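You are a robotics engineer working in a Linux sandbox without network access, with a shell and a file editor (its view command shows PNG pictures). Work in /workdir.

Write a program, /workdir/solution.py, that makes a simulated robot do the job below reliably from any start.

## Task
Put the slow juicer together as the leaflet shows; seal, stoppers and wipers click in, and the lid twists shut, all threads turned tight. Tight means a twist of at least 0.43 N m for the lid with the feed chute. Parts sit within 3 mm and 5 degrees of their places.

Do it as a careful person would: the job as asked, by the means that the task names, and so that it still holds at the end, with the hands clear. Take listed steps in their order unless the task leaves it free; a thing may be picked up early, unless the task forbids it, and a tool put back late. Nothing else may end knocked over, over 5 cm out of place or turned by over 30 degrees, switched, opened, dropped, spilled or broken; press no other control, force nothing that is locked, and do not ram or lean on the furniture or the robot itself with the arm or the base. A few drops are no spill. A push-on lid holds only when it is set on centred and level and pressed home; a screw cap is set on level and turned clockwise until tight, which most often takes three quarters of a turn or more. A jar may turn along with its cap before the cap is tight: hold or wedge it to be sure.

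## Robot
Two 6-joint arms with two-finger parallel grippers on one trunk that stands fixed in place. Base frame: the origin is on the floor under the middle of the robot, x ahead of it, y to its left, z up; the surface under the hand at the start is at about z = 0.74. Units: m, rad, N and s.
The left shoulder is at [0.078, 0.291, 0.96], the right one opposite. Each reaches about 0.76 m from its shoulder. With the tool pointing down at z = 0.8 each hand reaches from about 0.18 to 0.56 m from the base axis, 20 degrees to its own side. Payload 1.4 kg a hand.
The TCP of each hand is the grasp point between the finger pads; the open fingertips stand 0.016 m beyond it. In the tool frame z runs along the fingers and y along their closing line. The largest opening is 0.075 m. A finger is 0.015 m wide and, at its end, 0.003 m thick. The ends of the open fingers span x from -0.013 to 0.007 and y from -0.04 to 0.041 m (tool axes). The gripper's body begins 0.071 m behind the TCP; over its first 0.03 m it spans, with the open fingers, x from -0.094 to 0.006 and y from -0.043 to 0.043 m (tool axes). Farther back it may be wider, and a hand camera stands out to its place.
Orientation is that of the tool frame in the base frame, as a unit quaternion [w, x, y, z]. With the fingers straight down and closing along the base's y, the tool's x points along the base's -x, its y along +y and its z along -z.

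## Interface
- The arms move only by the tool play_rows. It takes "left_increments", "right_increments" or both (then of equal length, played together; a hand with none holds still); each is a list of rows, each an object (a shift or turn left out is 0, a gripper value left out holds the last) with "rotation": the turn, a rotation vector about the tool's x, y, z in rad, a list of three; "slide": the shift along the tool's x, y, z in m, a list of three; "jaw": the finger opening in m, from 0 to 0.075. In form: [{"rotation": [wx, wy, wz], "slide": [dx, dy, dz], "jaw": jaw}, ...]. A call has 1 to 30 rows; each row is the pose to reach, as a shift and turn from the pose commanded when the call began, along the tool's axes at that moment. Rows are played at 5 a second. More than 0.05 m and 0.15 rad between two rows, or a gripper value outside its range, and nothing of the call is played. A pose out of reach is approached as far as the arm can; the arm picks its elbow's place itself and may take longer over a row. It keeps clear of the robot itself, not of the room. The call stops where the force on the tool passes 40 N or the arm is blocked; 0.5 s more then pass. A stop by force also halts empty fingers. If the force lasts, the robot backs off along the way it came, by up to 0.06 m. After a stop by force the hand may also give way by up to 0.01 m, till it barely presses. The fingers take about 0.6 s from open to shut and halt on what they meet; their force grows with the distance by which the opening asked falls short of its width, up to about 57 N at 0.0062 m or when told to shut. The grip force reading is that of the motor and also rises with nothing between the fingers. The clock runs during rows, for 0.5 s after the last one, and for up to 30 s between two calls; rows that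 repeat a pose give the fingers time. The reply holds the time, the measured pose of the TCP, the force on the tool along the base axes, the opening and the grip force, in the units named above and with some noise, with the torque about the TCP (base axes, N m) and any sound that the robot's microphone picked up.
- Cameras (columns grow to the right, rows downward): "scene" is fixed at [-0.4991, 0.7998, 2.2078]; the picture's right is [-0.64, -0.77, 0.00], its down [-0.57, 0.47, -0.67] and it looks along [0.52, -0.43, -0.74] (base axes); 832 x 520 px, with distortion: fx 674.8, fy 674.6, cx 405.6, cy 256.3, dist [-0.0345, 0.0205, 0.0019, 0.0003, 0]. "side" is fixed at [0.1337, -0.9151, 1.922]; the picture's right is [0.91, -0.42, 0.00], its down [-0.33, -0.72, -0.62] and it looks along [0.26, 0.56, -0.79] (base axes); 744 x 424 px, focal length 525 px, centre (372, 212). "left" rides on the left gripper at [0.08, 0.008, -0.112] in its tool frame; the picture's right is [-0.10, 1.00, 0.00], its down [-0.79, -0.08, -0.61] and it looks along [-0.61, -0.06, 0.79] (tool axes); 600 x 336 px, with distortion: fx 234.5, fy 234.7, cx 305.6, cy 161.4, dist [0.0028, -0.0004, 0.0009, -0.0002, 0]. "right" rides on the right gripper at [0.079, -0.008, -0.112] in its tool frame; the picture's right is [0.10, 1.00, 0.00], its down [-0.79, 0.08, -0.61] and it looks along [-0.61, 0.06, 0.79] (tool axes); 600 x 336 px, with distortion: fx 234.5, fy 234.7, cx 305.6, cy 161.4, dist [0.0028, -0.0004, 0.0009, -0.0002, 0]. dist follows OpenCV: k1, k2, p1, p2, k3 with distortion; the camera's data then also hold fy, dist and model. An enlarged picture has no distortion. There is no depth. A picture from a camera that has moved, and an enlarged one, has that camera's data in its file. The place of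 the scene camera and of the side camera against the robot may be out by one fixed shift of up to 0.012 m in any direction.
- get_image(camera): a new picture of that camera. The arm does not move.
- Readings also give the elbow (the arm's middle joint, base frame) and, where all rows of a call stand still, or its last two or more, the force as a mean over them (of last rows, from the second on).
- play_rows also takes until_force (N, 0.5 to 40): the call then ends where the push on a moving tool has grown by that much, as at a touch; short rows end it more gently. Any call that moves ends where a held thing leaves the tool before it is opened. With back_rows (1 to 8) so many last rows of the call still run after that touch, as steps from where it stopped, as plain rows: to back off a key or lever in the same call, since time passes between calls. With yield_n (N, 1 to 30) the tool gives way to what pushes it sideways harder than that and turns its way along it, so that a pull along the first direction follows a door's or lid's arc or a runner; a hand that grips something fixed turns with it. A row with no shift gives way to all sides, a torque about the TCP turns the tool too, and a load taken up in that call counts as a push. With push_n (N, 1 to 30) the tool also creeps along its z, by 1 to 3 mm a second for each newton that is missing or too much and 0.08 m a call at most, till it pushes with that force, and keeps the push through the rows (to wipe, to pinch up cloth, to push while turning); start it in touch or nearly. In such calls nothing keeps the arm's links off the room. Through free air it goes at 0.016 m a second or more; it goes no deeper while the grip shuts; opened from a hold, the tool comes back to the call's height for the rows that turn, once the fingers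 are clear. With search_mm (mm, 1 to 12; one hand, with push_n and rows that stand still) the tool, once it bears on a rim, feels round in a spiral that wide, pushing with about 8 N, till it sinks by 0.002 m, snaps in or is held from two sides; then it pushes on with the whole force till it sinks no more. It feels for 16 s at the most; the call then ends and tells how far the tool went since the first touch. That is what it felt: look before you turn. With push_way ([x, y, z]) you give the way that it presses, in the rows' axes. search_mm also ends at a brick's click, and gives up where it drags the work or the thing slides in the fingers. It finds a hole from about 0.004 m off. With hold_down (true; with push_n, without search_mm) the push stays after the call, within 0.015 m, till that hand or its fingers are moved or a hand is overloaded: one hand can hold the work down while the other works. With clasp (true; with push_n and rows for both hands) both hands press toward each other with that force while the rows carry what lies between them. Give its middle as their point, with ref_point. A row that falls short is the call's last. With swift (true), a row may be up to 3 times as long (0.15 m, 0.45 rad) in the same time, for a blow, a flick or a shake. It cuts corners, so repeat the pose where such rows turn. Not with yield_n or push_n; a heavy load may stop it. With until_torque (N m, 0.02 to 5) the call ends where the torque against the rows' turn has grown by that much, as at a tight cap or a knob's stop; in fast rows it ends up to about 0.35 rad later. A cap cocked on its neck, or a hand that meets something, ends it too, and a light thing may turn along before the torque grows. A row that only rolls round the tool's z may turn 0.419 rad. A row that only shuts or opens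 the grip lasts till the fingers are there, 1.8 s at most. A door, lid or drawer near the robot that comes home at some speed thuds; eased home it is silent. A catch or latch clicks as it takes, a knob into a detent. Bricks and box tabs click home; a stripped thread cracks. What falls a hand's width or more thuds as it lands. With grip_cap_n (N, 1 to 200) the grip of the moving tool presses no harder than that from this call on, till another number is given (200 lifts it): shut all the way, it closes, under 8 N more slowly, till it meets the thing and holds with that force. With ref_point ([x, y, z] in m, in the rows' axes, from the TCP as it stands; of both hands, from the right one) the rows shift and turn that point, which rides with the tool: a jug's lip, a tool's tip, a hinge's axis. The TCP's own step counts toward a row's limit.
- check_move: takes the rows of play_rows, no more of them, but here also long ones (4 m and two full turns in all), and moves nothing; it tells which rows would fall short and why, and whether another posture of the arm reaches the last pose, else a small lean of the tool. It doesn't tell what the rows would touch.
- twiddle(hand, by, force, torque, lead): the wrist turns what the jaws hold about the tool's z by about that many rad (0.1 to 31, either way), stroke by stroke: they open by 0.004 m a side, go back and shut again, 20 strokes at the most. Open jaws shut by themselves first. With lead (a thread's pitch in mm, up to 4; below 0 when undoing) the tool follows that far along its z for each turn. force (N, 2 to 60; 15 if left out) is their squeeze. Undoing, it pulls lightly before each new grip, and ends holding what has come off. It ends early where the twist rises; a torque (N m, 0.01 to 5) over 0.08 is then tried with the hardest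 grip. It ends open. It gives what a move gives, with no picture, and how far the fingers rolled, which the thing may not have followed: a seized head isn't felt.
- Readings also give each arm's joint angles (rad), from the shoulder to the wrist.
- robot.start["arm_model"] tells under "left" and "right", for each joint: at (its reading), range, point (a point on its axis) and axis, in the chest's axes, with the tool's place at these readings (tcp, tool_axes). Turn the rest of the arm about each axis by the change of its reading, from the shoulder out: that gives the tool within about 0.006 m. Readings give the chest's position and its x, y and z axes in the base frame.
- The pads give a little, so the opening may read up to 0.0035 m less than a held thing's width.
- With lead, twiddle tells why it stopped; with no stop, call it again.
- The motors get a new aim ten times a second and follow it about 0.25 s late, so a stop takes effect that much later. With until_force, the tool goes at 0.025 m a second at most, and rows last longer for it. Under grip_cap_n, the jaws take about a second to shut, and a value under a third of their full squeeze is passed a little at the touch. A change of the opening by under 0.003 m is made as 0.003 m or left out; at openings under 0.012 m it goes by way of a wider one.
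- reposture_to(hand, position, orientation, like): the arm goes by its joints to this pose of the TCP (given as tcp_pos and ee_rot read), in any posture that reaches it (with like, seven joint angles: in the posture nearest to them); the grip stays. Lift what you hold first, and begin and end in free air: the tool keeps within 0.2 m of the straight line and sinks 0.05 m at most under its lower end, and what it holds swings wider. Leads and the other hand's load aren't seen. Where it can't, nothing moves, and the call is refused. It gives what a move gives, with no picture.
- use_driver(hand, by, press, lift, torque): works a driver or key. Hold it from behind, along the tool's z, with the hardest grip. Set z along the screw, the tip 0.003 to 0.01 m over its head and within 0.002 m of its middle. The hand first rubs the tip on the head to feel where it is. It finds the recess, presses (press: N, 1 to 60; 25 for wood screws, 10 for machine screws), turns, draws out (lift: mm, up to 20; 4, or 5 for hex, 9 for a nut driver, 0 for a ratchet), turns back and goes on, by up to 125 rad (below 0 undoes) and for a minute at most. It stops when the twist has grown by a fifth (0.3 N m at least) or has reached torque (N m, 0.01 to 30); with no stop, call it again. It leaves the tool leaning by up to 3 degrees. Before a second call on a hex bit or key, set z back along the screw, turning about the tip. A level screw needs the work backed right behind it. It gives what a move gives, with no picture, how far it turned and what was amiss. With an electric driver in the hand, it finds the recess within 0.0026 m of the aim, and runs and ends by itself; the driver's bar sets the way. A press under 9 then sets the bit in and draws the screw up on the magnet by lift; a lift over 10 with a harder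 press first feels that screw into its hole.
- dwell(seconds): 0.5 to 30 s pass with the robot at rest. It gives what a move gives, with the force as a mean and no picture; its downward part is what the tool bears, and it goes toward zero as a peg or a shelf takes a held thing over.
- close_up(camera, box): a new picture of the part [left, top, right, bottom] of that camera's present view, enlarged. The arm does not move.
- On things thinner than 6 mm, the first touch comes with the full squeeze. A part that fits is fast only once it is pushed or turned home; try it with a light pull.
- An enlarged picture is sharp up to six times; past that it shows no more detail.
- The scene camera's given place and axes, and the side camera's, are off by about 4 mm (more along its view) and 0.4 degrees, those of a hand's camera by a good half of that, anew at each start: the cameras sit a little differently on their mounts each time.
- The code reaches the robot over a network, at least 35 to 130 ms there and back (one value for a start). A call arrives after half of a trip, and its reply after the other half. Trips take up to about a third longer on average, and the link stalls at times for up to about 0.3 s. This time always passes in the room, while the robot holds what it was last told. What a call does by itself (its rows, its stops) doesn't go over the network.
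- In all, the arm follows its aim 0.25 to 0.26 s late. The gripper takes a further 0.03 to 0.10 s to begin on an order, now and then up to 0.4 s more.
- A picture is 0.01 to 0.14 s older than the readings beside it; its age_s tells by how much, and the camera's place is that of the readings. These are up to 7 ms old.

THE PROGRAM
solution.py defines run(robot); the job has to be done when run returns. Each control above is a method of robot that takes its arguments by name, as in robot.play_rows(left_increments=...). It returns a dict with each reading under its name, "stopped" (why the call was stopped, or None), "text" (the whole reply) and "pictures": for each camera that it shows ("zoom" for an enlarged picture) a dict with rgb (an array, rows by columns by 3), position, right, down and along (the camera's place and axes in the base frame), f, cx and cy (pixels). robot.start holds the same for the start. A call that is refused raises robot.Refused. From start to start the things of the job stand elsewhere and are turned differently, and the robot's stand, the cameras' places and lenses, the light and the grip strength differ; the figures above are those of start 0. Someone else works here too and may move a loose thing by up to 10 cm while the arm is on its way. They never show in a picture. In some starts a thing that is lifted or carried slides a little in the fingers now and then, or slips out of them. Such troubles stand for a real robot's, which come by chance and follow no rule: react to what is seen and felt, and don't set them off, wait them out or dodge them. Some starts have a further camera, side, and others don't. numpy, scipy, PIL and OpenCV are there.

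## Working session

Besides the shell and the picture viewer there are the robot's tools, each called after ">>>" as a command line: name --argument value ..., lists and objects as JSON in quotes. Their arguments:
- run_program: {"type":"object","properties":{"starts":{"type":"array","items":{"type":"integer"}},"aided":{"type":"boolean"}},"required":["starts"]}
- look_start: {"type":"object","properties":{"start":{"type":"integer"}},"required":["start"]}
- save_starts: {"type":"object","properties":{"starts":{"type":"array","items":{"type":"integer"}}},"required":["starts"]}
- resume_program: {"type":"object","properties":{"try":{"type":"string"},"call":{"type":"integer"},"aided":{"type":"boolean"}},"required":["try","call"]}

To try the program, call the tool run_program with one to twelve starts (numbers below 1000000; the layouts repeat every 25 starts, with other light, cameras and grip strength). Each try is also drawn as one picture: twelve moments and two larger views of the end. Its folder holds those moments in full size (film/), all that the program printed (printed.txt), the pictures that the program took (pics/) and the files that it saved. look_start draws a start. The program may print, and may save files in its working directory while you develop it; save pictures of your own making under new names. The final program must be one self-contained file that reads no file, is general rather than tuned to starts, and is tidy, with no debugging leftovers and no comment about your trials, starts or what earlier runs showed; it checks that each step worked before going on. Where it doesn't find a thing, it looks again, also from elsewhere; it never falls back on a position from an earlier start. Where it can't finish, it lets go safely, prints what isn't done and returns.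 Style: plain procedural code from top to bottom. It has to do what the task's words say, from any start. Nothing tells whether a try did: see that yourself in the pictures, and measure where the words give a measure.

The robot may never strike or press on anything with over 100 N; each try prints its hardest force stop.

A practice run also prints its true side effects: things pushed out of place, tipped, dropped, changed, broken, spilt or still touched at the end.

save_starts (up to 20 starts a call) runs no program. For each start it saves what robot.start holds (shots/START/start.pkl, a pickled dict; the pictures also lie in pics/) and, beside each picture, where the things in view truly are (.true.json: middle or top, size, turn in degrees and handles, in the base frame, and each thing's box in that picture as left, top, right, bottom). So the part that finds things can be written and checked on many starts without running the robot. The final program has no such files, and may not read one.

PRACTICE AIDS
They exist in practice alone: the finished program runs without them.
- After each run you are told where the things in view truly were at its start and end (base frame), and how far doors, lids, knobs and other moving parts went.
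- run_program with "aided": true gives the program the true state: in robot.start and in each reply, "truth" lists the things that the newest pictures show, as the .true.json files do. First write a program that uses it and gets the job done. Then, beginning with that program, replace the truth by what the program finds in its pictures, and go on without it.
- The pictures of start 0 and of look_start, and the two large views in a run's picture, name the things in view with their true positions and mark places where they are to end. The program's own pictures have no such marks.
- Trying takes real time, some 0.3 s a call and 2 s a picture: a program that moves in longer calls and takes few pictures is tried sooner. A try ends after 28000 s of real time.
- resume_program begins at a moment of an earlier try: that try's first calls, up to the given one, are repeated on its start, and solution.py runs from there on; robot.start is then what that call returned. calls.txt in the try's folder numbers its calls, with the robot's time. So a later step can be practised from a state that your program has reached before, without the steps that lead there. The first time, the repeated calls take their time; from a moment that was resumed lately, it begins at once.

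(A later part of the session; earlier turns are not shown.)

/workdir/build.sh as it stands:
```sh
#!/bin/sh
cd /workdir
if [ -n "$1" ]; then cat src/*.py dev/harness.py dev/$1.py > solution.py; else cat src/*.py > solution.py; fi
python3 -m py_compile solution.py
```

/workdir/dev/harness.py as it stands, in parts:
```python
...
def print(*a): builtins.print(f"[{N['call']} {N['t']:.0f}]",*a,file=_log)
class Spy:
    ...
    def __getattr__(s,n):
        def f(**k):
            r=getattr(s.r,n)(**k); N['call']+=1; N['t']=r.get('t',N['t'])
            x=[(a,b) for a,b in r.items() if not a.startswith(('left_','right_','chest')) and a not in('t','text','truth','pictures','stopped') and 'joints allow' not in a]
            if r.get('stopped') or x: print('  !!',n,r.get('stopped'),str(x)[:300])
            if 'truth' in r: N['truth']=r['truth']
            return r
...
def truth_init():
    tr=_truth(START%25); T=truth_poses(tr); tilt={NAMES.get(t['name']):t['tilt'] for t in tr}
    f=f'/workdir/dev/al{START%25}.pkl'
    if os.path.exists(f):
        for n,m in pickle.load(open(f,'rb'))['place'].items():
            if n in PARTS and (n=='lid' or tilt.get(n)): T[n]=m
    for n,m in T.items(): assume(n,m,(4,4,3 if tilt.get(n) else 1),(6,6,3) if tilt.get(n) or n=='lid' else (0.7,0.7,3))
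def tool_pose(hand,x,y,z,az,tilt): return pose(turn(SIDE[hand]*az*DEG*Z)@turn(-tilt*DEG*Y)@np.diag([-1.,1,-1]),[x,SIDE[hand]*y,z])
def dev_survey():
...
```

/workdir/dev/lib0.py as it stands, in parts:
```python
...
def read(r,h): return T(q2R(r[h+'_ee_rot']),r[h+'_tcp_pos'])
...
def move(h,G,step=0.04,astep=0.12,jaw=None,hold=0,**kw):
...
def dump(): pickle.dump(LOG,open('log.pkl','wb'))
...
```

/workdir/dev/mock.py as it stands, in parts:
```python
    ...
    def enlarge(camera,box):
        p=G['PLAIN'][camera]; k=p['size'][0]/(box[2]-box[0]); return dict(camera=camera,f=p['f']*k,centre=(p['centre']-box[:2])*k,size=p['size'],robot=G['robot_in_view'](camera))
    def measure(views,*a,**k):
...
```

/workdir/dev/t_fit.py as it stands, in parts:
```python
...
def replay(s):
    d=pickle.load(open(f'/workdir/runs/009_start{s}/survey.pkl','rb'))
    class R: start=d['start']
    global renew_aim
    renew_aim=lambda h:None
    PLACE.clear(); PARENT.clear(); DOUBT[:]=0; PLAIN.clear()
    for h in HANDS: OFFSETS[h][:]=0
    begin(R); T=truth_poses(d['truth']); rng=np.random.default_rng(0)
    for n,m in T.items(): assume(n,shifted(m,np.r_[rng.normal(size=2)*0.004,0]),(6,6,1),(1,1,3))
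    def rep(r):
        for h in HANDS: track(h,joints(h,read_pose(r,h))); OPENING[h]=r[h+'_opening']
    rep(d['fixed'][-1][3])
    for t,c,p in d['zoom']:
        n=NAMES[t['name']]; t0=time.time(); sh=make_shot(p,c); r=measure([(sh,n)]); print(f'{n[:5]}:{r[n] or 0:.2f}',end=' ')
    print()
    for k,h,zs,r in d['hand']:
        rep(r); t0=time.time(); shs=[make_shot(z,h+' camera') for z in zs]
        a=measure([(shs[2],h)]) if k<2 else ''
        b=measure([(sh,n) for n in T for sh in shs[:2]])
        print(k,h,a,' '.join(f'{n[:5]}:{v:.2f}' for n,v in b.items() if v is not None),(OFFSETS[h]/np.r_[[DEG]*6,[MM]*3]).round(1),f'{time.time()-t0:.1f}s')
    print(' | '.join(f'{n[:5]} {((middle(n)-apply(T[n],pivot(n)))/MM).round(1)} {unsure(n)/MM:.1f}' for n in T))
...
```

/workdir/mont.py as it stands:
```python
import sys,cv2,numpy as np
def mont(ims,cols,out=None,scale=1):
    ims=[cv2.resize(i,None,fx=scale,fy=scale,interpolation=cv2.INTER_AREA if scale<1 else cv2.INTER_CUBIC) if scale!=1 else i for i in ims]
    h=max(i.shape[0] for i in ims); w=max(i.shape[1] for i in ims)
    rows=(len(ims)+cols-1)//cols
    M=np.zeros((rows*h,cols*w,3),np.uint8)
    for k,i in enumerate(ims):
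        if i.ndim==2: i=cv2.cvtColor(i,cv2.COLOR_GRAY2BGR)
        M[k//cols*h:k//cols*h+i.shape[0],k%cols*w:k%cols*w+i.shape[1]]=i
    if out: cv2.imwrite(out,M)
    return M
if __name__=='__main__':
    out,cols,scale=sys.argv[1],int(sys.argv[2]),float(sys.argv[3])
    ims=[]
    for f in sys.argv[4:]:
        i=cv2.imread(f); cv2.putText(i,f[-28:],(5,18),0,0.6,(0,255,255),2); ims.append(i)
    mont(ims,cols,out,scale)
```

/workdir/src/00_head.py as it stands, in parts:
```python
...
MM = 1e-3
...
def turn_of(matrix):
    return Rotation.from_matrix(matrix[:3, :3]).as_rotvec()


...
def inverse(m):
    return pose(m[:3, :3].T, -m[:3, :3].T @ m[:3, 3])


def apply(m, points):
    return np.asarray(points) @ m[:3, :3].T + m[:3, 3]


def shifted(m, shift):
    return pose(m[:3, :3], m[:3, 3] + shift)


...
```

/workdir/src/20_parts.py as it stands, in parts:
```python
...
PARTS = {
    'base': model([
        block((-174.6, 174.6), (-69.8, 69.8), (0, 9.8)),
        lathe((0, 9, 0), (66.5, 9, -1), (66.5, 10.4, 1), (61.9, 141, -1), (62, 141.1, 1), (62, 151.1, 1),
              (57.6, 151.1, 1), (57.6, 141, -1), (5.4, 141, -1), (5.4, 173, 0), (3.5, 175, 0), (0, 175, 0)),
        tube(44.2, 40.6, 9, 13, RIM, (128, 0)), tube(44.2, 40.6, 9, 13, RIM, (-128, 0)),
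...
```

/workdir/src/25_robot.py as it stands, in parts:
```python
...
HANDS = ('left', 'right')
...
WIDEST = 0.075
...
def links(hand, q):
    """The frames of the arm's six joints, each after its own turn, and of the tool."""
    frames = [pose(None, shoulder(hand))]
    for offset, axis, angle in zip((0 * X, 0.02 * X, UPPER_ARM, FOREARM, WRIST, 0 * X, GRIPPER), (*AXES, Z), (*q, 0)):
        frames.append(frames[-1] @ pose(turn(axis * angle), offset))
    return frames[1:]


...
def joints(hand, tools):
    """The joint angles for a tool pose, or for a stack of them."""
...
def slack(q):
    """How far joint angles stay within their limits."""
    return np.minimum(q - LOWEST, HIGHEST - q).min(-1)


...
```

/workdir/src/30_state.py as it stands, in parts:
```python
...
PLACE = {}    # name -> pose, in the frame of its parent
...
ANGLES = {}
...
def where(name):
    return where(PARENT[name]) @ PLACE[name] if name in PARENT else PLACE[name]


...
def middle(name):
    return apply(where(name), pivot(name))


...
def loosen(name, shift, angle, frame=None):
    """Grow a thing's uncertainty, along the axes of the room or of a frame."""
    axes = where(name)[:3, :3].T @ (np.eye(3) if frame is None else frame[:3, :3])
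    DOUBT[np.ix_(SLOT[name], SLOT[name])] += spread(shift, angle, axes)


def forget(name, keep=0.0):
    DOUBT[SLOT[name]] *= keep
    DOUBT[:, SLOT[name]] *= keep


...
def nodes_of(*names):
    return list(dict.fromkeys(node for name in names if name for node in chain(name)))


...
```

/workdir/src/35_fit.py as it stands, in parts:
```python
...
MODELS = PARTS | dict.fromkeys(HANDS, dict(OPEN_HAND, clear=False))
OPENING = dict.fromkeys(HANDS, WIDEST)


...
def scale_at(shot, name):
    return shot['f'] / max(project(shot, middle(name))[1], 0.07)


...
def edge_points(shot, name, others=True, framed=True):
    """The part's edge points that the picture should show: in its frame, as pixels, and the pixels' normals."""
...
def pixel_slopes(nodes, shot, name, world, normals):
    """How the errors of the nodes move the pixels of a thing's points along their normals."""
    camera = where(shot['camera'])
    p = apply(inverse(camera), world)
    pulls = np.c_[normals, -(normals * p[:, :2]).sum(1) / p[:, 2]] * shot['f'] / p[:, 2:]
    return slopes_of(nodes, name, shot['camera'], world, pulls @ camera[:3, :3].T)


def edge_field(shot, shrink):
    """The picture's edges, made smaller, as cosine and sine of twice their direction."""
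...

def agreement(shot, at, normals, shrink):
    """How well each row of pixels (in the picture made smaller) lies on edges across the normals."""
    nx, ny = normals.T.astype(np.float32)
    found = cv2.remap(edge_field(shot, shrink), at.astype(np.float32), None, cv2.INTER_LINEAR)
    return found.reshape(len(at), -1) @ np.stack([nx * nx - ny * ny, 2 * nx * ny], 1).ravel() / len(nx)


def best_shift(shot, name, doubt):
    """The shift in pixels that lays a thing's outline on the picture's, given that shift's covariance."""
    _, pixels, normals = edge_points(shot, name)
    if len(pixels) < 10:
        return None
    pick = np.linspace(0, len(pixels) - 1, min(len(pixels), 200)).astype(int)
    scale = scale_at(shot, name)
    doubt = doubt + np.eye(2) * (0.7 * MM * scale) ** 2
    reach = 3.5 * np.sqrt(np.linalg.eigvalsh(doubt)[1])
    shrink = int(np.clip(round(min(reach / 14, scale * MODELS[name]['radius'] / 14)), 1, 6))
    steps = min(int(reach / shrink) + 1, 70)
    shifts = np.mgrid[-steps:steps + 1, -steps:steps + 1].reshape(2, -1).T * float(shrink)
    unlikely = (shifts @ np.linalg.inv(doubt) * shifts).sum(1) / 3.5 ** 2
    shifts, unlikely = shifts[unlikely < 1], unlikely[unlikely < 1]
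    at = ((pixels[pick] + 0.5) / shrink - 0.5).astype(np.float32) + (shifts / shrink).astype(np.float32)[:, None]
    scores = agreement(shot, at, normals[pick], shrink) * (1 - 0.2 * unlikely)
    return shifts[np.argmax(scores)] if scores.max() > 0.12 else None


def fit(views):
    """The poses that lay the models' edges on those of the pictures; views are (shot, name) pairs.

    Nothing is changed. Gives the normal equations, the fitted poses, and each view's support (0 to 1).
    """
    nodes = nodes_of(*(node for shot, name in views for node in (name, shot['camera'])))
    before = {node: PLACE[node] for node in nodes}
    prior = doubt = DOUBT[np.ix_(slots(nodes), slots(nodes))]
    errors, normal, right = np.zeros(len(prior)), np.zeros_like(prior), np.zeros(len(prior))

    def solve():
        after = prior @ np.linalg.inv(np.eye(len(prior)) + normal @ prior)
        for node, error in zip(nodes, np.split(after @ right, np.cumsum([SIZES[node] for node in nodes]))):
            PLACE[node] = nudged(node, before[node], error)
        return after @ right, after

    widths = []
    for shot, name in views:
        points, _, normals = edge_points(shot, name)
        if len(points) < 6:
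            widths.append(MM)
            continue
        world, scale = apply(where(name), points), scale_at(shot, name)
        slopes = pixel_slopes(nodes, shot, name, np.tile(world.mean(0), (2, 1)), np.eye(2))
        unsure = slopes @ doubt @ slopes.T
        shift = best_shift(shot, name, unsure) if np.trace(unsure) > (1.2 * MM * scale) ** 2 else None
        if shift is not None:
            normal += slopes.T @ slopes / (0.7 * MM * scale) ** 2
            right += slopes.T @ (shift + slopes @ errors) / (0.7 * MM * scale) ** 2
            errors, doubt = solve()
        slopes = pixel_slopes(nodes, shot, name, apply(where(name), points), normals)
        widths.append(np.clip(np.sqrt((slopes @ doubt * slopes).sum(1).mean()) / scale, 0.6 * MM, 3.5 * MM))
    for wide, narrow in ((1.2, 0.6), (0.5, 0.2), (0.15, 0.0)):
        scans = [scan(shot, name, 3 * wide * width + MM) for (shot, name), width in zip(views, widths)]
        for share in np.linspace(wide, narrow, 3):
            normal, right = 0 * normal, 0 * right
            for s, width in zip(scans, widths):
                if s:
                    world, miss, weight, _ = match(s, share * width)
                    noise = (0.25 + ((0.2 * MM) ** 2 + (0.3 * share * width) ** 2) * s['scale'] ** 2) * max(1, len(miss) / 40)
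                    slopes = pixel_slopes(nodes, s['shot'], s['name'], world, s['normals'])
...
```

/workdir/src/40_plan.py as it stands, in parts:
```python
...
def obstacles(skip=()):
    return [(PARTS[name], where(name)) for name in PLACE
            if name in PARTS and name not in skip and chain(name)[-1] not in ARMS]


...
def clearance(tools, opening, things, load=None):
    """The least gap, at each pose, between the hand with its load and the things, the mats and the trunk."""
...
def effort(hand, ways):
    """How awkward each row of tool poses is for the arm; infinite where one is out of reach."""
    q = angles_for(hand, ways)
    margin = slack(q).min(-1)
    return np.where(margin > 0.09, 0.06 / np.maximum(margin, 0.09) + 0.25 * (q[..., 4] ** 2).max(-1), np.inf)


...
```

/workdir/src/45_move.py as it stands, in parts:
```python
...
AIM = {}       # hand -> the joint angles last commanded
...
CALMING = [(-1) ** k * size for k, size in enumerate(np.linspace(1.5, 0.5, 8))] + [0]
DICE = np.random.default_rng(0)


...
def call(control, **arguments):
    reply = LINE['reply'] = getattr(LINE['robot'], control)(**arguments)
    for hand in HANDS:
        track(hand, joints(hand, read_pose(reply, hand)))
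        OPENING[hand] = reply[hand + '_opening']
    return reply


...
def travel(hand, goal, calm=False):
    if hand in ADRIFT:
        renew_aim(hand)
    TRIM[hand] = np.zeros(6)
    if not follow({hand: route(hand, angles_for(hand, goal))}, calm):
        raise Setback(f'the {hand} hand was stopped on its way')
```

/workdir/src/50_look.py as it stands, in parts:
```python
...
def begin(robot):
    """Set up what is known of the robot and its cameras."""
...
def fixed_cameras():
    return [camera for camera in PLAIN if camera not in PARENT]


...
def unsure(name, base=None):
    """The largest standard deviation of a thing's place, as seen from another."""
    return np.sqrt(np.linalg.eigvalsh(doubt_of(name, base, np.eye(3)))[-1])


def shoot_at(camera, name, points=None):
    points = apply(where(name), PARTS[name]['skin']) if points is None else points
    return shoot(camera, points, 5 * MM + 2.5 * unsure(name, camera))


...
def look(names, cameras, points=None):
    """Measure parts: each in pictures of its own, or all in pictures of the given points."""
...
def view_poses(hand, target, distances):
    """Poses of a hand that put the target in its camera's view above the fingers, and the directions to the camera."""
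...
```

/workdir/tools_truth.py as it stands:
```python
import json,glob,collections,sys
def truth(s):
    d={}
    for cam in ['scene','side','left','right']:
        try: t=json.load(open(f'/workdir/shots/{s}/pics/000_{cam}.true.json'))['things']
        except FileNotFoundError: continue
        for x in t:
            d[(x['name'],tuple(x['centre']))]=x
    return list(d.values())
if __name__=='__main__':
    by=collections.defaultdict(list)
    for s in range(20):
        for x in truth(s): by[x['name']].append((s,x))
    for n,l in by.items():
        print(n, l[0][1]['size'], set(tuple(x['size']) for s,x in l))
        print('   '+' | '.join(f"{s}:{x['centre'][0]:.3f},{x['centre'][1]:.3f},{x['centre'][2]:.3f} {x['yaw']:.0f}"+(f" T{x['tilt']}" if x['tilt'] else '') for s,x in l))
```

>>> run_program --starts '[1,11]'

```text
start 1: the program ran to its end; ended at 44 s after 38 calls; force stops 0; side effects: none; picture: runs/016_start1/film.png
truly, at the start (base frame, m): juicer motor base middle [0.465, 0.019, 0.827], turned -22.0 degrees; juice beaker middle [0.392, -0.248, 0.795], turned -120.0 degrees; foam sieve middle [0.323, -0.373, 0.762], turned -89.0 degrees; pulp cup middle [0.428, -0.357, 0.8], turned -89.0 degrees; cleaning brush middle [0.255, -0.287, 0.765], turned 1.0 degrees; juicing drum middle [0.582, 0.387, 0.786], turned 74.0 degrees; wiper frame middle [0.38, 0.455, 0.77], turned -90.0 degrees; steel strainer middle [0.364, 0.305, 0.777], turned 100.0 degrees; auger middle [0.633, -0.508, 0.771], turned 25.0 degrees; feed funnel middle [0.647, -0.381, 0.763], turned 7.0 degrees; food pusher middle [0.313, -0.498, 0.797], turned 19.0 degrees; shaft seal middle [0.269, 0.509, 0.76], turned 106.0 degrees; juice stopper middle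 [0.416, 0.205, 0.753], turned -170.0 degrees; pulp stopper middle [0.252, 0.201, 0.754], turned 68.0 degrees; silicone wiper middle [0.257, 0.31, 0.775], turned -90.0 degrees; silicone wiper middle [0.257, 0.255, 0.775], turned -90.0 degrees
truly, at the end (base frame, m): juicer motor base middle [0.465, 0.019, 0.827], turned -22.0 degrees; juice beaker middle [0.392, -0.248, 0.795], turned -120.0 degrees; foam sieve middle [0.323, -0.373, 0.762], turned -89.0 degrees; pulp cup middle [0.428, -0.357, 0.8], turned -89.0 degrees; cleaning brush middle [0.255, -0.287, 0.765], turned 1.0 degrees; juicing drum middle [0.582, 0.387, 0.786], turned 74.0 degrees; wiper frame middle [0.38, 0.455, 0.77], turned -90.0 degrees; steel strainer middle [0.364, 0.305, 0.777], turned 100.0 degrees; auger middle [0.633, -0.508, 0.771], turned 25.0 degrees; feed funnel middle [0.647, -0.381, 0.763], turned 7.0 degrees; food pusher middle [0.313, -0.498, 0.797], turned 19.0 degrees; shaft seal middle [0.269, 0.509, 0.76], turned 106.0 degrees; juice stopper middle [0.416, 0.205, 0.753], turned -170.0 degrees; pulp stopper middle [0.252, 0.201, 0.754], turned 68.0 degrees; silicone wiper middle [0.257, 0.31, 0.775], turned -90.0 degrees; silicone wiper middle [0.257, 0.255, 0.775], turned -90.0 degrees
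FAILED <run_path>.Setback: the right hand was stopped on its way

start 11: the program ran to its end; ended at 46 s after 38 calls; force stops 0; side effects: juicer base is still touched; picture: runs/016_start11/film.png
truly, at the start (base frame, m): juicer motor base middle [0.554, -0.081, 0.827], turned 165.0 degrees; juice beaker middle [0.478, -0.329, 0.795], turned -157.0 degrees; foam sieve middle [0.401, -0.458, 0.762], turned -87.0 degrees; pulp cup middle [0.505, -0.438, 0.8], turned -87.0 degrees; cleaning brush middle [0.33, -0.374, 0.765], turned 3.0 degrees; juicing drum middle [0.667, 0.251, 0.786], turned -99.0 degrees; wiper frame middle [0.478, 0.351, 0.77], turned -87.0 degrees; steel strainer middle [0.471, 0.152, 0.777], turned 174.0 degrees; auger middle [0.531, -0.542, 0.773], turned -87.0 degrees; feed funnel middle [0.699, -0.499, 0.766], turned -86.0 degrees; food pusher middle [0.371, -0.546, 0.797], turned -121.0 degrees; shaft seal middle [0.371, 0.387, 0.76], turned 90.0 degrees; juice stopper middle [0.443, 0.24, 0.761], turned 176.0 degrees; pulp stopper middle [0.342, 0.244, 0.761], turned 138.0 degrees; silicone wiper middle [0.364, 0.2, 0.775], turned -87.0 degrees; silicone wiper middle [0.367, 0.145, 0.775], turned -87.0 degrees
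truly, at the end (base frame, m): juicer motor base middle [0.554, -0.081, 0.827], turned 165.0 degrees; juice beaker middle [0.478, -0.329, 0.795], turned -157.0 degrees; foam sieve middle [0.401, -0.458, 0.762], turned -87.0 degrees; pulp cup middle [0.505, -0.438, 0.8], turned -87.0 degrees; cleaning brush middle [0.33, -0.374, 0.765], turned 3.0 degrees; juicing drum middle [0.667, 0.251, 0.786], turned -99.0 degrees; wiper frame middle [0.478, 0.351, 0.77], turned -87.0 degrees; steel strainer middle [0.471, 0.152, 0.777], turned 174.0 degrees; auger middle [0.531, -0.542, 0.773], turned -87.0 degrees; feed funnel middle [0.699, -0.499, 0.766], turned -86.0 degrees; food pusher middle [0.371, -0.546, 0.797], turned -121.0 degrees; shaft seal middle [0.371, 0.387, 0.76], turned 90.0 degrees; juice stopper middle [0.443, 0.24, 0.761], turned 176.0 degrees; pulp stopper middle [0.342, 0.244, 0.761], turned 138.0 degrees; silicone wiper middle [0.364, 0.2, 0.775], turned -87.0 degrees; silicone wiper middle [0.367, 0.145, 0.775], turned -87.0 degrees
FAILED <run_path>.Setback: the right hand was stopped on its way
```

```bash
cd /workdir && grep -v '^  File\|^    ' runs/016_start11/log.txt | tail -16 | cut -c1-330; grep '!!' runs/016_start1/log.txt; ls runs/016_start11/film | tail -3
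```

```text
[24 16]   !! close_up None [('1.98 times; it has an f, cx and cy of its own', '')]
[24 16]   ov10 le,le base:0.53 drum:0.29 seal:0.82 juice stopper:0.77 pulp stopper:0.81 frame:0.65 wiper 1:0.65 wiper 2:0.68 strainer:0.59
[25 16]   !! close_up None [('1.98 times; it has an f, cx and cy of its own', '')]
[26 16]   !! close_up None [('1.98 times; it has an f, cx and cy of its own', '')]
[26 16]   ov11 ri,ri base:0.57 brush:0.55 cup:0.64 beaker:0.42 sieve:0.84 drum:0.29 auger:0.61 lid:0.51 funnel:0.51 pusher:0.62
[26 16] offsets [array([ 0.  ,  0.09, -0.36, -0.35,  0.39,  1.17, -2.62,  1.08,  1.08]), array([ 0.22, -0.52,  0.44,  1.3 , -0.16,  0.78,  4.88, -1.81, -3.08])]
[27 19] CHECKPOINT survey call 27
[27 19] stroke 12 22 [ 0.45 -0.07] -175.0
[31 28]   !! close_up None [('2.14 times; it has an f, cx and cy of its own', '')]
[31 28]   ov12 le base:0.31[ 0.1 -0.   0.2]
[33 31]   !! close_up None [('1.93 times; it has an f, cx and cy of its own', '')]
[33 31]   ov13 le base:0.35[-0. -0.  0.]
[38 46]   !! play_rows None [('right hand out of reach, approached as far as the arm can', 'row 1 (row 1: the arm would meet the other arm; short by 0.018 m and 0.07 rad)')]
Traceback (most recent call last):
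<run_path>.Setback: the right hand was stopped on its way
[38 46] END real 43 cpu 6
[3 2]   !! close_up None [('1.79 times; it has an f, cx and cy of its own', '')]
[4 2]   !! close_up None [('1.81 times; it has an f, cx and cy of its own', '')]
[5 2]   !! close_up None [('4.27 times; it has an f, cx and cy of its own', '')]
[6 2]   !! close_up None [('4.00 times; it has an f, cx and cy of its own', '')]
[8 5]   !! close_up None [('1.98 times; it has an f, cx and cy of its own', '')]
[9 5]   !! close_up None [('1.98 times; it has an f, cx and cy of its own', '')]
[10 5]   !! close_up None [('1.98 times; it has an f, cx and cy of its own', '')]
[11 5]   !! close_up None [('1.98 times; it has an f, cx and cy of its own', '')]
[13 9]   !! close_up None [('1.98 times; it has an f, cx and cy of its own', '')]
[14 9]   !! close_up None [('1.98 times; it has an f, cx and cy of its own', '')]
[15 9]   !! close_up None [('1.98 times; it has an f, cx and cy of its own', '')]
[16 9]   !! close_up None [('1.98 times; it has an f, cx and cy of its own', '')]
[18 13]   !! close_up None [('1.98 times; it has an f, cx and cy of its own', '')]
[19 13]   !! close_up None [('1.98 times; it has an f, cx and cy of its own', '')]
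[20 13]   !! close_up None [('1.98 times; it has an f, cx and cy of its own', '')]
[21 13]   !! close_up None [('1.98 times; it has an f, cx and cy of its own', '')]
[23 17]   !! close_up None [('1.98 times; it has an f, cx and cy of its own', '')]
[24 17]   !! close_up None [('1.98 times; it has an f, cx and cy of its own', '')]
[25 17]   !! close_up None [('1.98 times; it has an f, cx and cy of its own', '')]
[26 17]   !! close_up None [('1.98 times; it has an f, cx and cy of its own', '')]
[30 27]   !! close_up None [('1.77 times; it has an f, cx and cy of its own', '')]
[32 30]   !! close_up None [('1.57 times; it has an f, cx and cy of its own', '')]
[34 33]   !! close_up None [('1.59 times; it has an f, cx and cy of its own', '')]
[36 36]   !! close_up None [('1.61 times; it has an f, cx and cy of its own', '')]
[38 44]   !! play_rows None [('right hand out of reach, approached as far as the arm can', 'row 22 (row 22: the arm would meet the other arm; short by 0.005 m and 0.0 rad)')]
09_45s.png
10_45s.png
11_46s.png
```

```bash
cd /workdir && sed -i "s/if r.get('stopped') or x:/if n!='close_up' and (r.get('stopped') or x):/" dev/harness.py && cat > ov.py <<'E'
import sys,cv2,glob,numpy as np
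from mont import mont
# ov.py run cols id id ... ; id = overlay number, or fN for film frame N
out=[]; run=None
for a in sys.argv[2:]:
    if 'start' in a: run=a; continue
    if a[0]=='f':
        i=cv2.imread(sorted(glob.glob(f'runs/{run}/film/*.png'))[int(a[1:])]); k=400/i.shape[0]; i=cv2.resize(i,None,fx=k,fy=k,interpolation=cv2.INTER_AREA); w=i.shape[1]; out.append(i[:,max(0,w//2-200):w//2+200]); continue
    n,_,k=a.partition('.'); i=cv2.imread(f'runs/{run}/ov/{int(n):03d}.jpg'); t=[i[:,x:x+400] for x in range(0,i.shape[1],400)]
    out+=[t[int(c)] for c in k] if k else t
mont(out,int(sys.argv[1]),'v/a.png')
E
python3 ov.py 4 016_start11 12 13 f11 016_start1 15; tail -5 runs/016_start1/log.txt | head -1;  grep ov1[2-5] runs/016_start1/log.txt
```

```text
    ~~~~~~^^^^^^^^^^^^^^^^^^
[30 27]   ov12 le base:0.60[ 0.   0.2 -0.1]
[32 30]   ov13 le base:0.57[0. 0. 0.]
[34 33]   ov14 le base:0.57[ 0. -0. -0.]
[36 36]   ov15 le base:0.58[ 0. -0.  0.]
```

View /workdir/v/a.png

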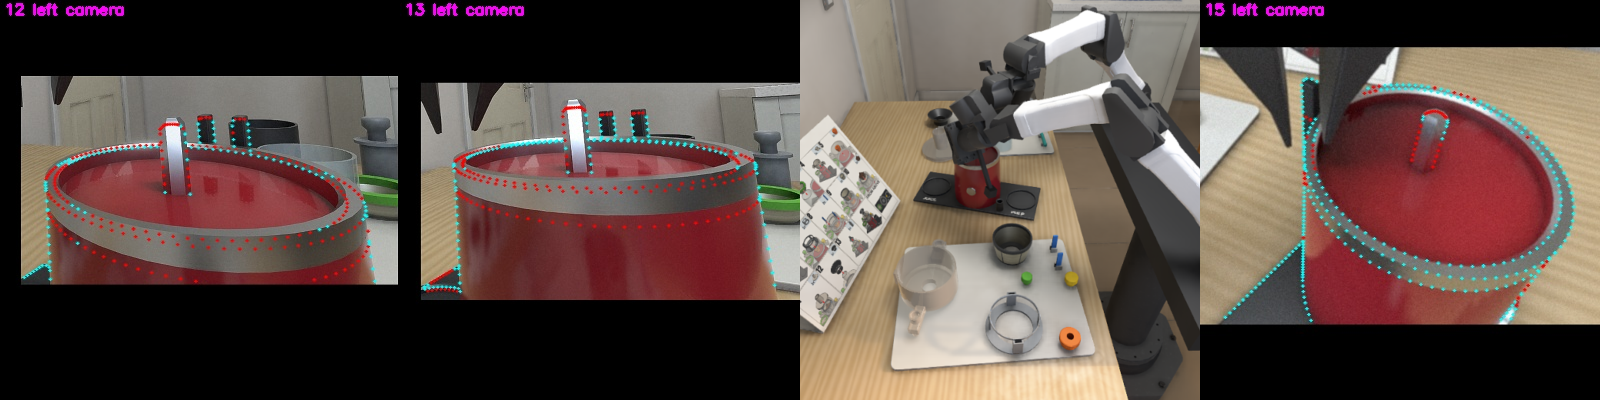

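```bash
cd /workdir && python3 - <<'E'
p='src/35_fit.py'; s=open(p).read()
a=s.index('def agreement('); b=s.index('def fit(views)')
s=s[:a]+'''def agreement(shot, at, normals, shrink):
    """How well each row of pixels lies on edges across the normals, in the picture made smaller."""
    nx, ny = normals.T.astype(np.float32)
    found = cv2.remap(edge_field(shot, shrink), (at + 0.5) / shrink - 0.5, None, cv2.INTER_LINEAR)
    return found.reshape(len(at), -1) @ np.stack([nx * nx - ny * ny, 2 * nx * ny], 1).ravel() / len(nx)


def search(shot, name, nodes, doubt):
    """Sample the ways in which the doubt can move a thing's outline, coarse to fine, for the one that suits best.

    Gives how the nodes' errors move the outline's points along their normals, and how far these have to move.
    """
    points, pixels, normals = edge_points(shot, name)
    pick = np.linspace(0, len(points) - 1, min(len(points), 150)).astype(int)
    world, pixels, normals = apply(where(name), points[pick]), pixels[pick], normals[pick]
    slopes = np.stack([pixel_slopes(nodes, shot, name, world, 0 * normals + axis) for axis in np.eye(2)], 1)
    values, vectors = np.linalg.eigh(doubt)
    modes, sizes, _ = np.linalg.svd(slopes.reshape(-1, len(doubt)) @ vectors * np.sqrt(values.clip(0)), False)
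    modes, sizes = (modes * sizes).T[:6].astype(np.float32), sizes[:6] / np.sqrt(len(pick))
    scale = scale_at(shot, name)
    finest = max(1.0, 0.4 * MM * scale)
    blur = max(finest, min(sizes[0] / 3, scale * MODELS[name]['radius'] / 8))
    samples = 1.4 * DICE.standard_normal((4000 if sizes[0] > 2 * finest else 800, 6), np.float32)
    while True:
        moves = (samples @ modes).reshape(len(samples), -1, 2)
        scores = agreement(shot, moves + pixels.astype(np.float32), normals, int(round(blur)))
        scores *= 1 - 0.008 * (samples ** 2).sum(1)
        if blur < 0.7 * finest:
            break
        steps = DICE.standard_normal((30, 40, 6)) * np.minimum(0.7, 0.7 * blur / (sizes + 1e-9))
        samples = (samples[np.argsort(-scores)[:40]] + steps).reshape(-1, 6).astype(np.float32)
        blur /= 1.5
    trust = np.clip(scores.max() / 0.12 - 1, 0, 1) / np.sqrt(len(pick) / 10) / (0.8 * MM * scale)
    return trust * np.einsum('nij,ni->nj', slopes, normals), trust * (moves[np.argmax(scores)] * normals).sum(1)


'''+s[b:]
a=s.index("    widths = []\n"); b=s.index("    for wide, narrow in")
s=s[:a]+'''    def width_of(shot, name):
        points, _, normals = edge_points(shot, name)
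        if len(points) < 8:
            return 0.0
        slopes = pixel_slopes(nodes, shot, name, apply(where(name), points), normals)
        return np.sqrt((slopes @ doubt * slopes).sum(1).mean()) / scale_at(shot, name)

    for shot, name in views:
        if width_of(shot, name) > 0.5 * MM:
            slopes, moves = search(shot, name, nodes, doubt)
            normal += slopes.T @ slopes
            right += slopes.T @ (moves + slopes @ errors)
            errors, doubt = solve()
    widths = [np.clip(width_of(shot, name), 0.7 * MM, 2 * MM) for shot, name in views]
'''+s[b:]
s=s.replace("((1.2, 0.6), (0.5, 0.2), (0.15, 0.0))","((1.0, 0.5), (0.35, 0.0))")
s=s.replace("OPENING = dict.fromkeys(HANDS, WIDEST)","OPENING = dict.fromkeys(HANDS, WIDEST)\nDICE = np.random.default_rng(0)")
s=s.replace("max(1.0, 0.4 * MM * scale)","max(1.25, 0.4 * MM * scale)")
open(p,'w').write(s)
p='src/45_move.py'; s=open(p).read()
s=s.replace("DICE = np.random.default_rng(0)\n","")
open(p,'w').write(s)
E
sed -i 's/(6,6,1),(1,1,3))/(6,6,2),(7,7,3) if n in TILT else (1,1,3))/; s/    begin(R); T=/    TILT=[NAMES.get(t["name"]) for t in d["truth"] if t["tilt"]]; begin(R); T=/' dev/t_fit.py; python3 dev/t_fit.py 1 2 14 2>&1 | grep -v "^[0-5] left" | grep -v "^[2-5] right" | cut -c1-330
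cat > dev/m2.py <<'E'
@guard
def run(robot):
    global DRAW
    DRAW=False
    begin(robot); truth_init(); dev_survey(); names=[n for n in PARTS if n in PLACE]; out=[]; rng=np.random.default_rng(START)
    for h in HANDS: travel(h,tool_pose(h,0.15,0.56,1.0,70,0))
    look(names,fixed_cameras())
    for h in HANDS:
        for k in range(26):
            n=rng.choice(['base']*3+(['frame','strainer'] if h=='left' else ['cup','sieve'])); tg=middle(n)+(0.03*Z if n=='base' else 0)
            tools,ways=view_poses(h,tg,(0.22,0.3,0.36)); ok=np.flatnonzero(effort(h,tools[:,None])<2)
            for i in rng.permutation(ok):
                if clearance([tools[i]],WIDEST,obstacles()).min()>0.019 and tools[i][0,3]<0.62 and tools[i][2,3]>0.86 and ways[i][2]>0.3: break
            try: travel(h,tools[i],calm=True)
            except Setback as e: print(e); continue
            call('dwell',seconds=0.5)
            loosen(h,6,2); shots=[enlarge(h+' camera',b) for b in([10,0,310,168],[290,0,590,168])]+[shoot_at(h+' camera',n)]
            r=measure([(shots[2],n)]+[(s,m) for m in names for s in shots[:2]])
            nodes=nodes_of(h); out.append(dict(h=h,q=ANGLES[h].copy(),aim=AIM[h].copy(),true=where(h),sup=r,sd=unsure(h,'base'),place={m:where(m) for m in names}))
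            PLACE[h]=np.eye(4); forget(h)
        travel(h,tool_pose(h,0.15,0.56,1.0,70,0))
    pickle.dump(out,open('arm.pkl','wb'))
    # self-collision probing
    travel('left',tool_pose('left',0.36,0.06,1.12,-25,25)); travel('right',tool_pose('right',0.3,0.36,1.12,0,20)); pr=[]
    for j,(az,tl) in enumerate([(-25,25),(-60,40),(20,15)]):
        travel('left',tool_pose('left',0.36,0.06,1.12,az,tl),calm=True)
        for k in range(25):
            A=tool_pose('right',0.36+rng.uniform(-.08,.08),0.26,1.12+rng.uniform(-.06,.08),rng.uniform(-60,40),rng.uniform(0,55))
            way=[shifted(A,d*Y) for d in np.arange(0,0.29,0.01)]
            if slack(joints('right',np.array(way))).min()<0.05: continue
            back=inverse(links('right',AIM['right'])[-1])
            r=robot.r.check_move(right_increments=[{'slide':(back@m)[:3,3].tolist(),'rotation':turn_of(back@m).tolist()} for m in way])
            pr.append((ANGLES['left'].copy(),way,r['text']))
    pickle.dump(pr,open('probe.pkl','wb'))
E
./build.sh m2; python3 dev/mock.py 11
```

```text
base:0.66 base:0.73 beake:0.52 beake:0.00 sieve:0.83 sieve:0.00 cup:0.66 cup:0.70 drum:0.62 drum:0.43 frame:0.67 frame:0.72 strai:0.80 strai:0.00 auger:0.55 auger:0.44 funne:0.61 funne:0.63 pushe:0.66 pushe:0.63 seal:0.85 seal:0.87 
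0 right {'right': np.float64(0.9082195199592172)} base:0.59 beake:0.64 sieve:0.82 cup:0.90 brush:0.80 pushe:0.59 [ 0.2  0.1  0.2  2.7 -0.3 -3.9 13.2  0.4 -0.9] 0.3s
1 right {'right': np.float64(0.8788187917811872)} base:0.58 beake:0.64 cup:0.84 auger:0.46 funne:0.51 [ 0.3  0.1 -0.   3.  -0.2 -3.7 12.6  0.5 -2.2] 0.2s
base [0.4 1.7 0.3] 1.0 | beake [0.3 0.8 2.2] 1.1 | sieve [ 0.4 -0.2  2.1] 1.3 | cup [0.7 0.1 1.8] 1.2 | brush [1.1 1.3 0. ] 1.2 | drum [ 1.4  1.9 -0.7] 1.4 | frame [-0.5  2.4  1.3] 1.3 | strai [-0.2  2.2  1.3] 1.2 | auger [ 1.3 -0.  -1.1] 1.6 | funne [ 1.5  0.7 -1.3] 1.4 | pushe [ 1.3 -0.8  1.8] 1.4 | seal [-1.   2.4  2.1] 1.4 |
base:0.70 base:0.60 beake:0.59 beake:0.00 sieve:0.85 sieve:0.00 cup:0.74 cup:0.55 drum:0.73 drum:0.51 frame:0.75 frame:0.68 strai:0.79 strai:0.00 auger:0.48 auger:0.33 funne:0.61 funne:0.46 pushe:0.73 pushe:0.64 seal:0.87 seal:0.00 
0 right {'right': np.float64(0.7653171294047715)} base:0.61 beake:0.35 sieve:0.75 cup:0.85 brush:0.77 strai:0.53 pushe:0.47 [-0.3  0.  -0.2 -1.8 -1.5 -2.8 -7.4 -5.3  1.7] 0.3s
1 right {'right': np.float64(0.8461876105435127)} base:0.53 cup:0.87 auger:0.31 funne:0.35 [ 0.4  0.2 -0.3 -1.8 -1.3 -1.9 -9.2 -5.6  1.1] 0.2s
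base [ 2.8  2.3 -1.8] 1.0 | beake [3.2 0.3 0. ] 1.1 | sieve [ 4.2 -1.1 -0.6] 1.3 | cup [ 3.9  0.2 -0.9] 1.3 | brush [ 3.  -0.3  2.2] 1.2 | drum [ 0.   3.4 -2.2] 1.3 | frame [ 0.5  2.3 -1.3] 1.3 | strai [ 1.1  1.7 -1.6] 1.1 | auger [ 4.5  0.4 -2.4] 1.6 | funne [ 5.5  1.1 -1.7] 1.6 | pushe [ 4.3 -0.6 -0.4] 1.5 | seal [-0.3  2.  -0
base:0.62 base:0.52 beake:0.46 beake:0.54 sieve:0.82 sieve:0.84 cup:0.54 cup:0.70 drum:0.41 drum:0.51 frame:0.58 frame:0.64 strai:0.71 strai:0.71 auger:0.57 auger:0.55 funne:0.50 funne:0.60 pushe:0.63 pushe:0.61 seal:0.63 seal:0.36 
0 right {'right': np.float64(0.8074103300802772)} brush:0.67 auger:0.43 [ 0.   0.5  0.2 -0.6  2.  -2.   3.2 -1.5 -2.8] 0.2s
1 right {'right': np.float64(0.8850713963267182)} base:0.58 beake:0.47 sieve:0.83 cup:0.59 funne:0.43 pushe:0.60 [ 0.9 -0.2 -0.1 -0.5  1.9 -0.3 -3.4  0.3 -3.5] 0.5s
base [-0.4 -2.2 -1. ] 1.0 | beake [-1.1 -2.9  0.9] 1.0 | sieve [-1.7 -3.5  0.5] 1.0 | cup [-1.3 -3.3  0.6] 1.0 | brush [-0.7 -6.8  0.4] 1.0 | drum [-1.  -1.2 -1.2] 1.4 | frame [-1.2 -0.7 -0.9] 1.5 | strai [-1.1 -2.2 -0.4] 1.2 | auger [-1.8 -3.9  0.4] 1.1 | funne [-0.2 -4.6 -1.5] 1.2 | pushe [-1.4 -3.6 -0.1] 1.0 | seal [-2.9  1.6
FAILED AttributeError: 'Rob' object has no attribute 'check_move'
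11 sim 395 calls 148 cpu 6 limit 20
```

```bash
cd /workdir && grep LIMIT /tmp/mock/000_start11/log.txt | awk 'NR%3==0' | cut -c1-120
```

```text
[144 382]   !! LIMIT left [-30.97  22.38  46.25  89.05  -5.71 -12.34]
[145 388]   !! LIMIT left [-39.82  23.42  42.56  89.75  -6.21 -13.49]
[146 389]   !! LIMIT right [-14.97  -5.05  75.6   90.08  -5.07 -14.1 ]
[147 392]   !! LIMIT left [-39.07  24.47  41.51  90.8   -5.16 -12.44]
[147 392]   !! LIMIT left [-40.36  22.67  43.31  89.    -6.96 -14.24]
[147 392]   !! LIMIT left [-39.5   23.87  42.11  90.2   -5.76 -13.04]
```

>>> run_program --starts '[11,2]'

```text
start 11: the program ran to its end; ended at 445 s after 350 calls; force stops 0; side effects: none; picture: runs/017_start11/film.png
truly, at the start (base frame, m): juicer motor base middle [0.554, -0.081, 0.827], turned 165.0 degrees; juice beaker middle [0.478, -0.329, 0.795], turned -157.0 degrees; foam sieve middle [0.401, -0.458, 0.762], turned -87.0 degrees; pulp cup middle [0.505, -0.438, 0.8], turned -87.0 degrees; cleaning brush middle [0.33, -0.374, 0.765], turned 3.0 degrees; juicing drum middle [0.667, 0.251, 0.786], turned -99.0 degrees; wiper frame middle [0.478, 0.351, 0.77], turned -87.0 degrees; steel strainer middle [0.471, 0.152, 0.777], turned 174.0 degrees; auger middle [0.531, -0.542, 0.773], turned -87.0 degrees; feed funnel middle [0.699, -0.499, 0.766], turned -86.0 degrees; food pusher middle [0.371, -0.546, 0.797], turned -121.0 degrees; shaft seal middle [0.371, 0.387, 0.76], turned 90.0 degrees; juice stopper middle [0.443, 0.24, 0.761], turned 176.0 degrees; pulp stopper middle [0.342, 0.244, 0.761], turned 138.0 degrees; silicone wiper middle [0.364, 0.2, 0.775], turned -87.0 degrees; silicone wiper middle [0.367, 0.145, 0.775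], turned -87.0 degrees
truly, at the end (base frame, m): juicer motor base middle [0.554, -0.081, 0.827], turned 165.0 degrees; juice beaker middle [0.478, -0.329, 0.795], turned -157.0 degrees; foam sieve middle [0.401, -0.458, 0.762], turned -87.0 degrees; pulp cup middle [0.505, -0.438, 0.8], turned -87.0 degrees; cleaning brush middle [0.33, -0.374, 0.765], turned 3.0 degrees; juicing drum middle [0.667, 0.251, 0.786], turned -99.0 degrees; wiper frame middle [0.478, 0.351, 0.77], turned -87.0 degrees; steel strainer middle [0.471, 0.152, 0.777], turned 174.0 degrees; auger middle [0.531, -0.542, 0.773], turned -87.0 degrees; feed funnel middle [0.699, -0.499, 0.766], turned -86.0 degrees; food pusher middle [0.371, -0.546, 0.797], turned -121.0 degrees; shaft seal middle [0.371, 0.387, 0.76], turned 90.0 degrees; juice stopper middle [0.443, 0.24, 0.761], turned 176.0 degrees; pulp stopper middle [0.342, 0.244, 0.761], turned 138.0 degrees; silicone wiper middle [0.364, 0.2, 0.775], turned -87.0 degrees; silicone wiper middle [0.367, 0.145, 0.775], turned -87.0 degrees
FAILED <run_path>.Setback: the left hand was stopped on its way

start 2: the program ran to its end; ended at 434 s after 348 calls; force stops 0; side effects: none; picture: runs/017_start2/film.png
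truly, at the start (base frame, m): juicer motor base middle [0.513, -0.074, 0.827], turned 1.0 degrees; juice beaker middle [0.35, -0.291, 0.795], turned 158.0 degrees; foam sieve middle [0.336, -0.463, 0.762], turned -93.0 degrees; pulp cup middle [0.435, -0.428, 0.8], turned -174.0 degrees; cleaning brush middle [0.275, -0.372, 0.765], turned -3.0 degrees; juicing drum middle [0.527, 0.302, 0.786], turned -91.0 degrees; wiper frame middle [0.367, 0.39, 0.77], turned -91.0 degrees; steel strainer middle [0.354, 0.158, 0.777], turned -111.0 degrees; auger middle [0.477, -0.615, 0.772], turned -131.0 degrees; feed funnel middle [0.658, -0.541, 0.762], turned -105.0 degrees; food pusher middle [0.292, -0.586, 0.797], turned 25.0 degrees; shaft seal middle [0.23, 0.419, 0.76], turned -114.0 degrees; juice stopper middle [0.252, 0.158, 0.761], turned 117.0 degrees; pulp stopper middle [0.251, 0.307, 0.761], turned -91.0 degrees; silicone wiper middle [0.242, 0.247, 0.775], turned -91.0 degrees; silicone wiper middle [0.241, 0.192, 0.775], turned -91.0 degrees
truly, at the end (base frame, m): juicer motor base middle [0.513, -0.074, 0.827], turned 1.0 degrees; juice beaker middle [0.35, -0.291, 0.795], turned 158.0 degrees; foam sieve middle [0.336, -0.463, 0.762], turned -93.0 degrees; pulp cup middle [0.435, -0.428, 0.8], turned -174.0 degrees; cleaning brush middle [0.275, -0.372, 0.765], turned -3.0 degrees; juicing drum middle [0.527, 0.302, 0.786], turned -91.0 degrees; wiper frame middle [0.367, 0.39, 0.77], turned -91.0 degrees; steel strainer middle [0.354, 0.158, 0.777], turned -111.0 degrees; auger middle [0.477, -0.615, 0.772], turned -131.0 degrees; feed funnel middle [0.658, -0.541, 0.762], turned -105.0 degrees; food pusher middle [0.292, -0.586, 0.797], turned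 25.0 degrees; shaft seal middle [0.23, 0.419, 0.76], turned -114.0 degrees; juice stopper middle [0.252, 0.158, 0.761], turned 117.0 degrees; pulp stopper middle [0.251, 0.307, 0.761], turned -91.0 degrees; silicone wiper middle [0.242, 0.247, 0.775], turned -91.0 degrees; silicone wiper middle [0.241, 0.192, 0.775], turned -91.0 degrees
FAILED <run_path>.Setback: the left hand was stopped on its way
```

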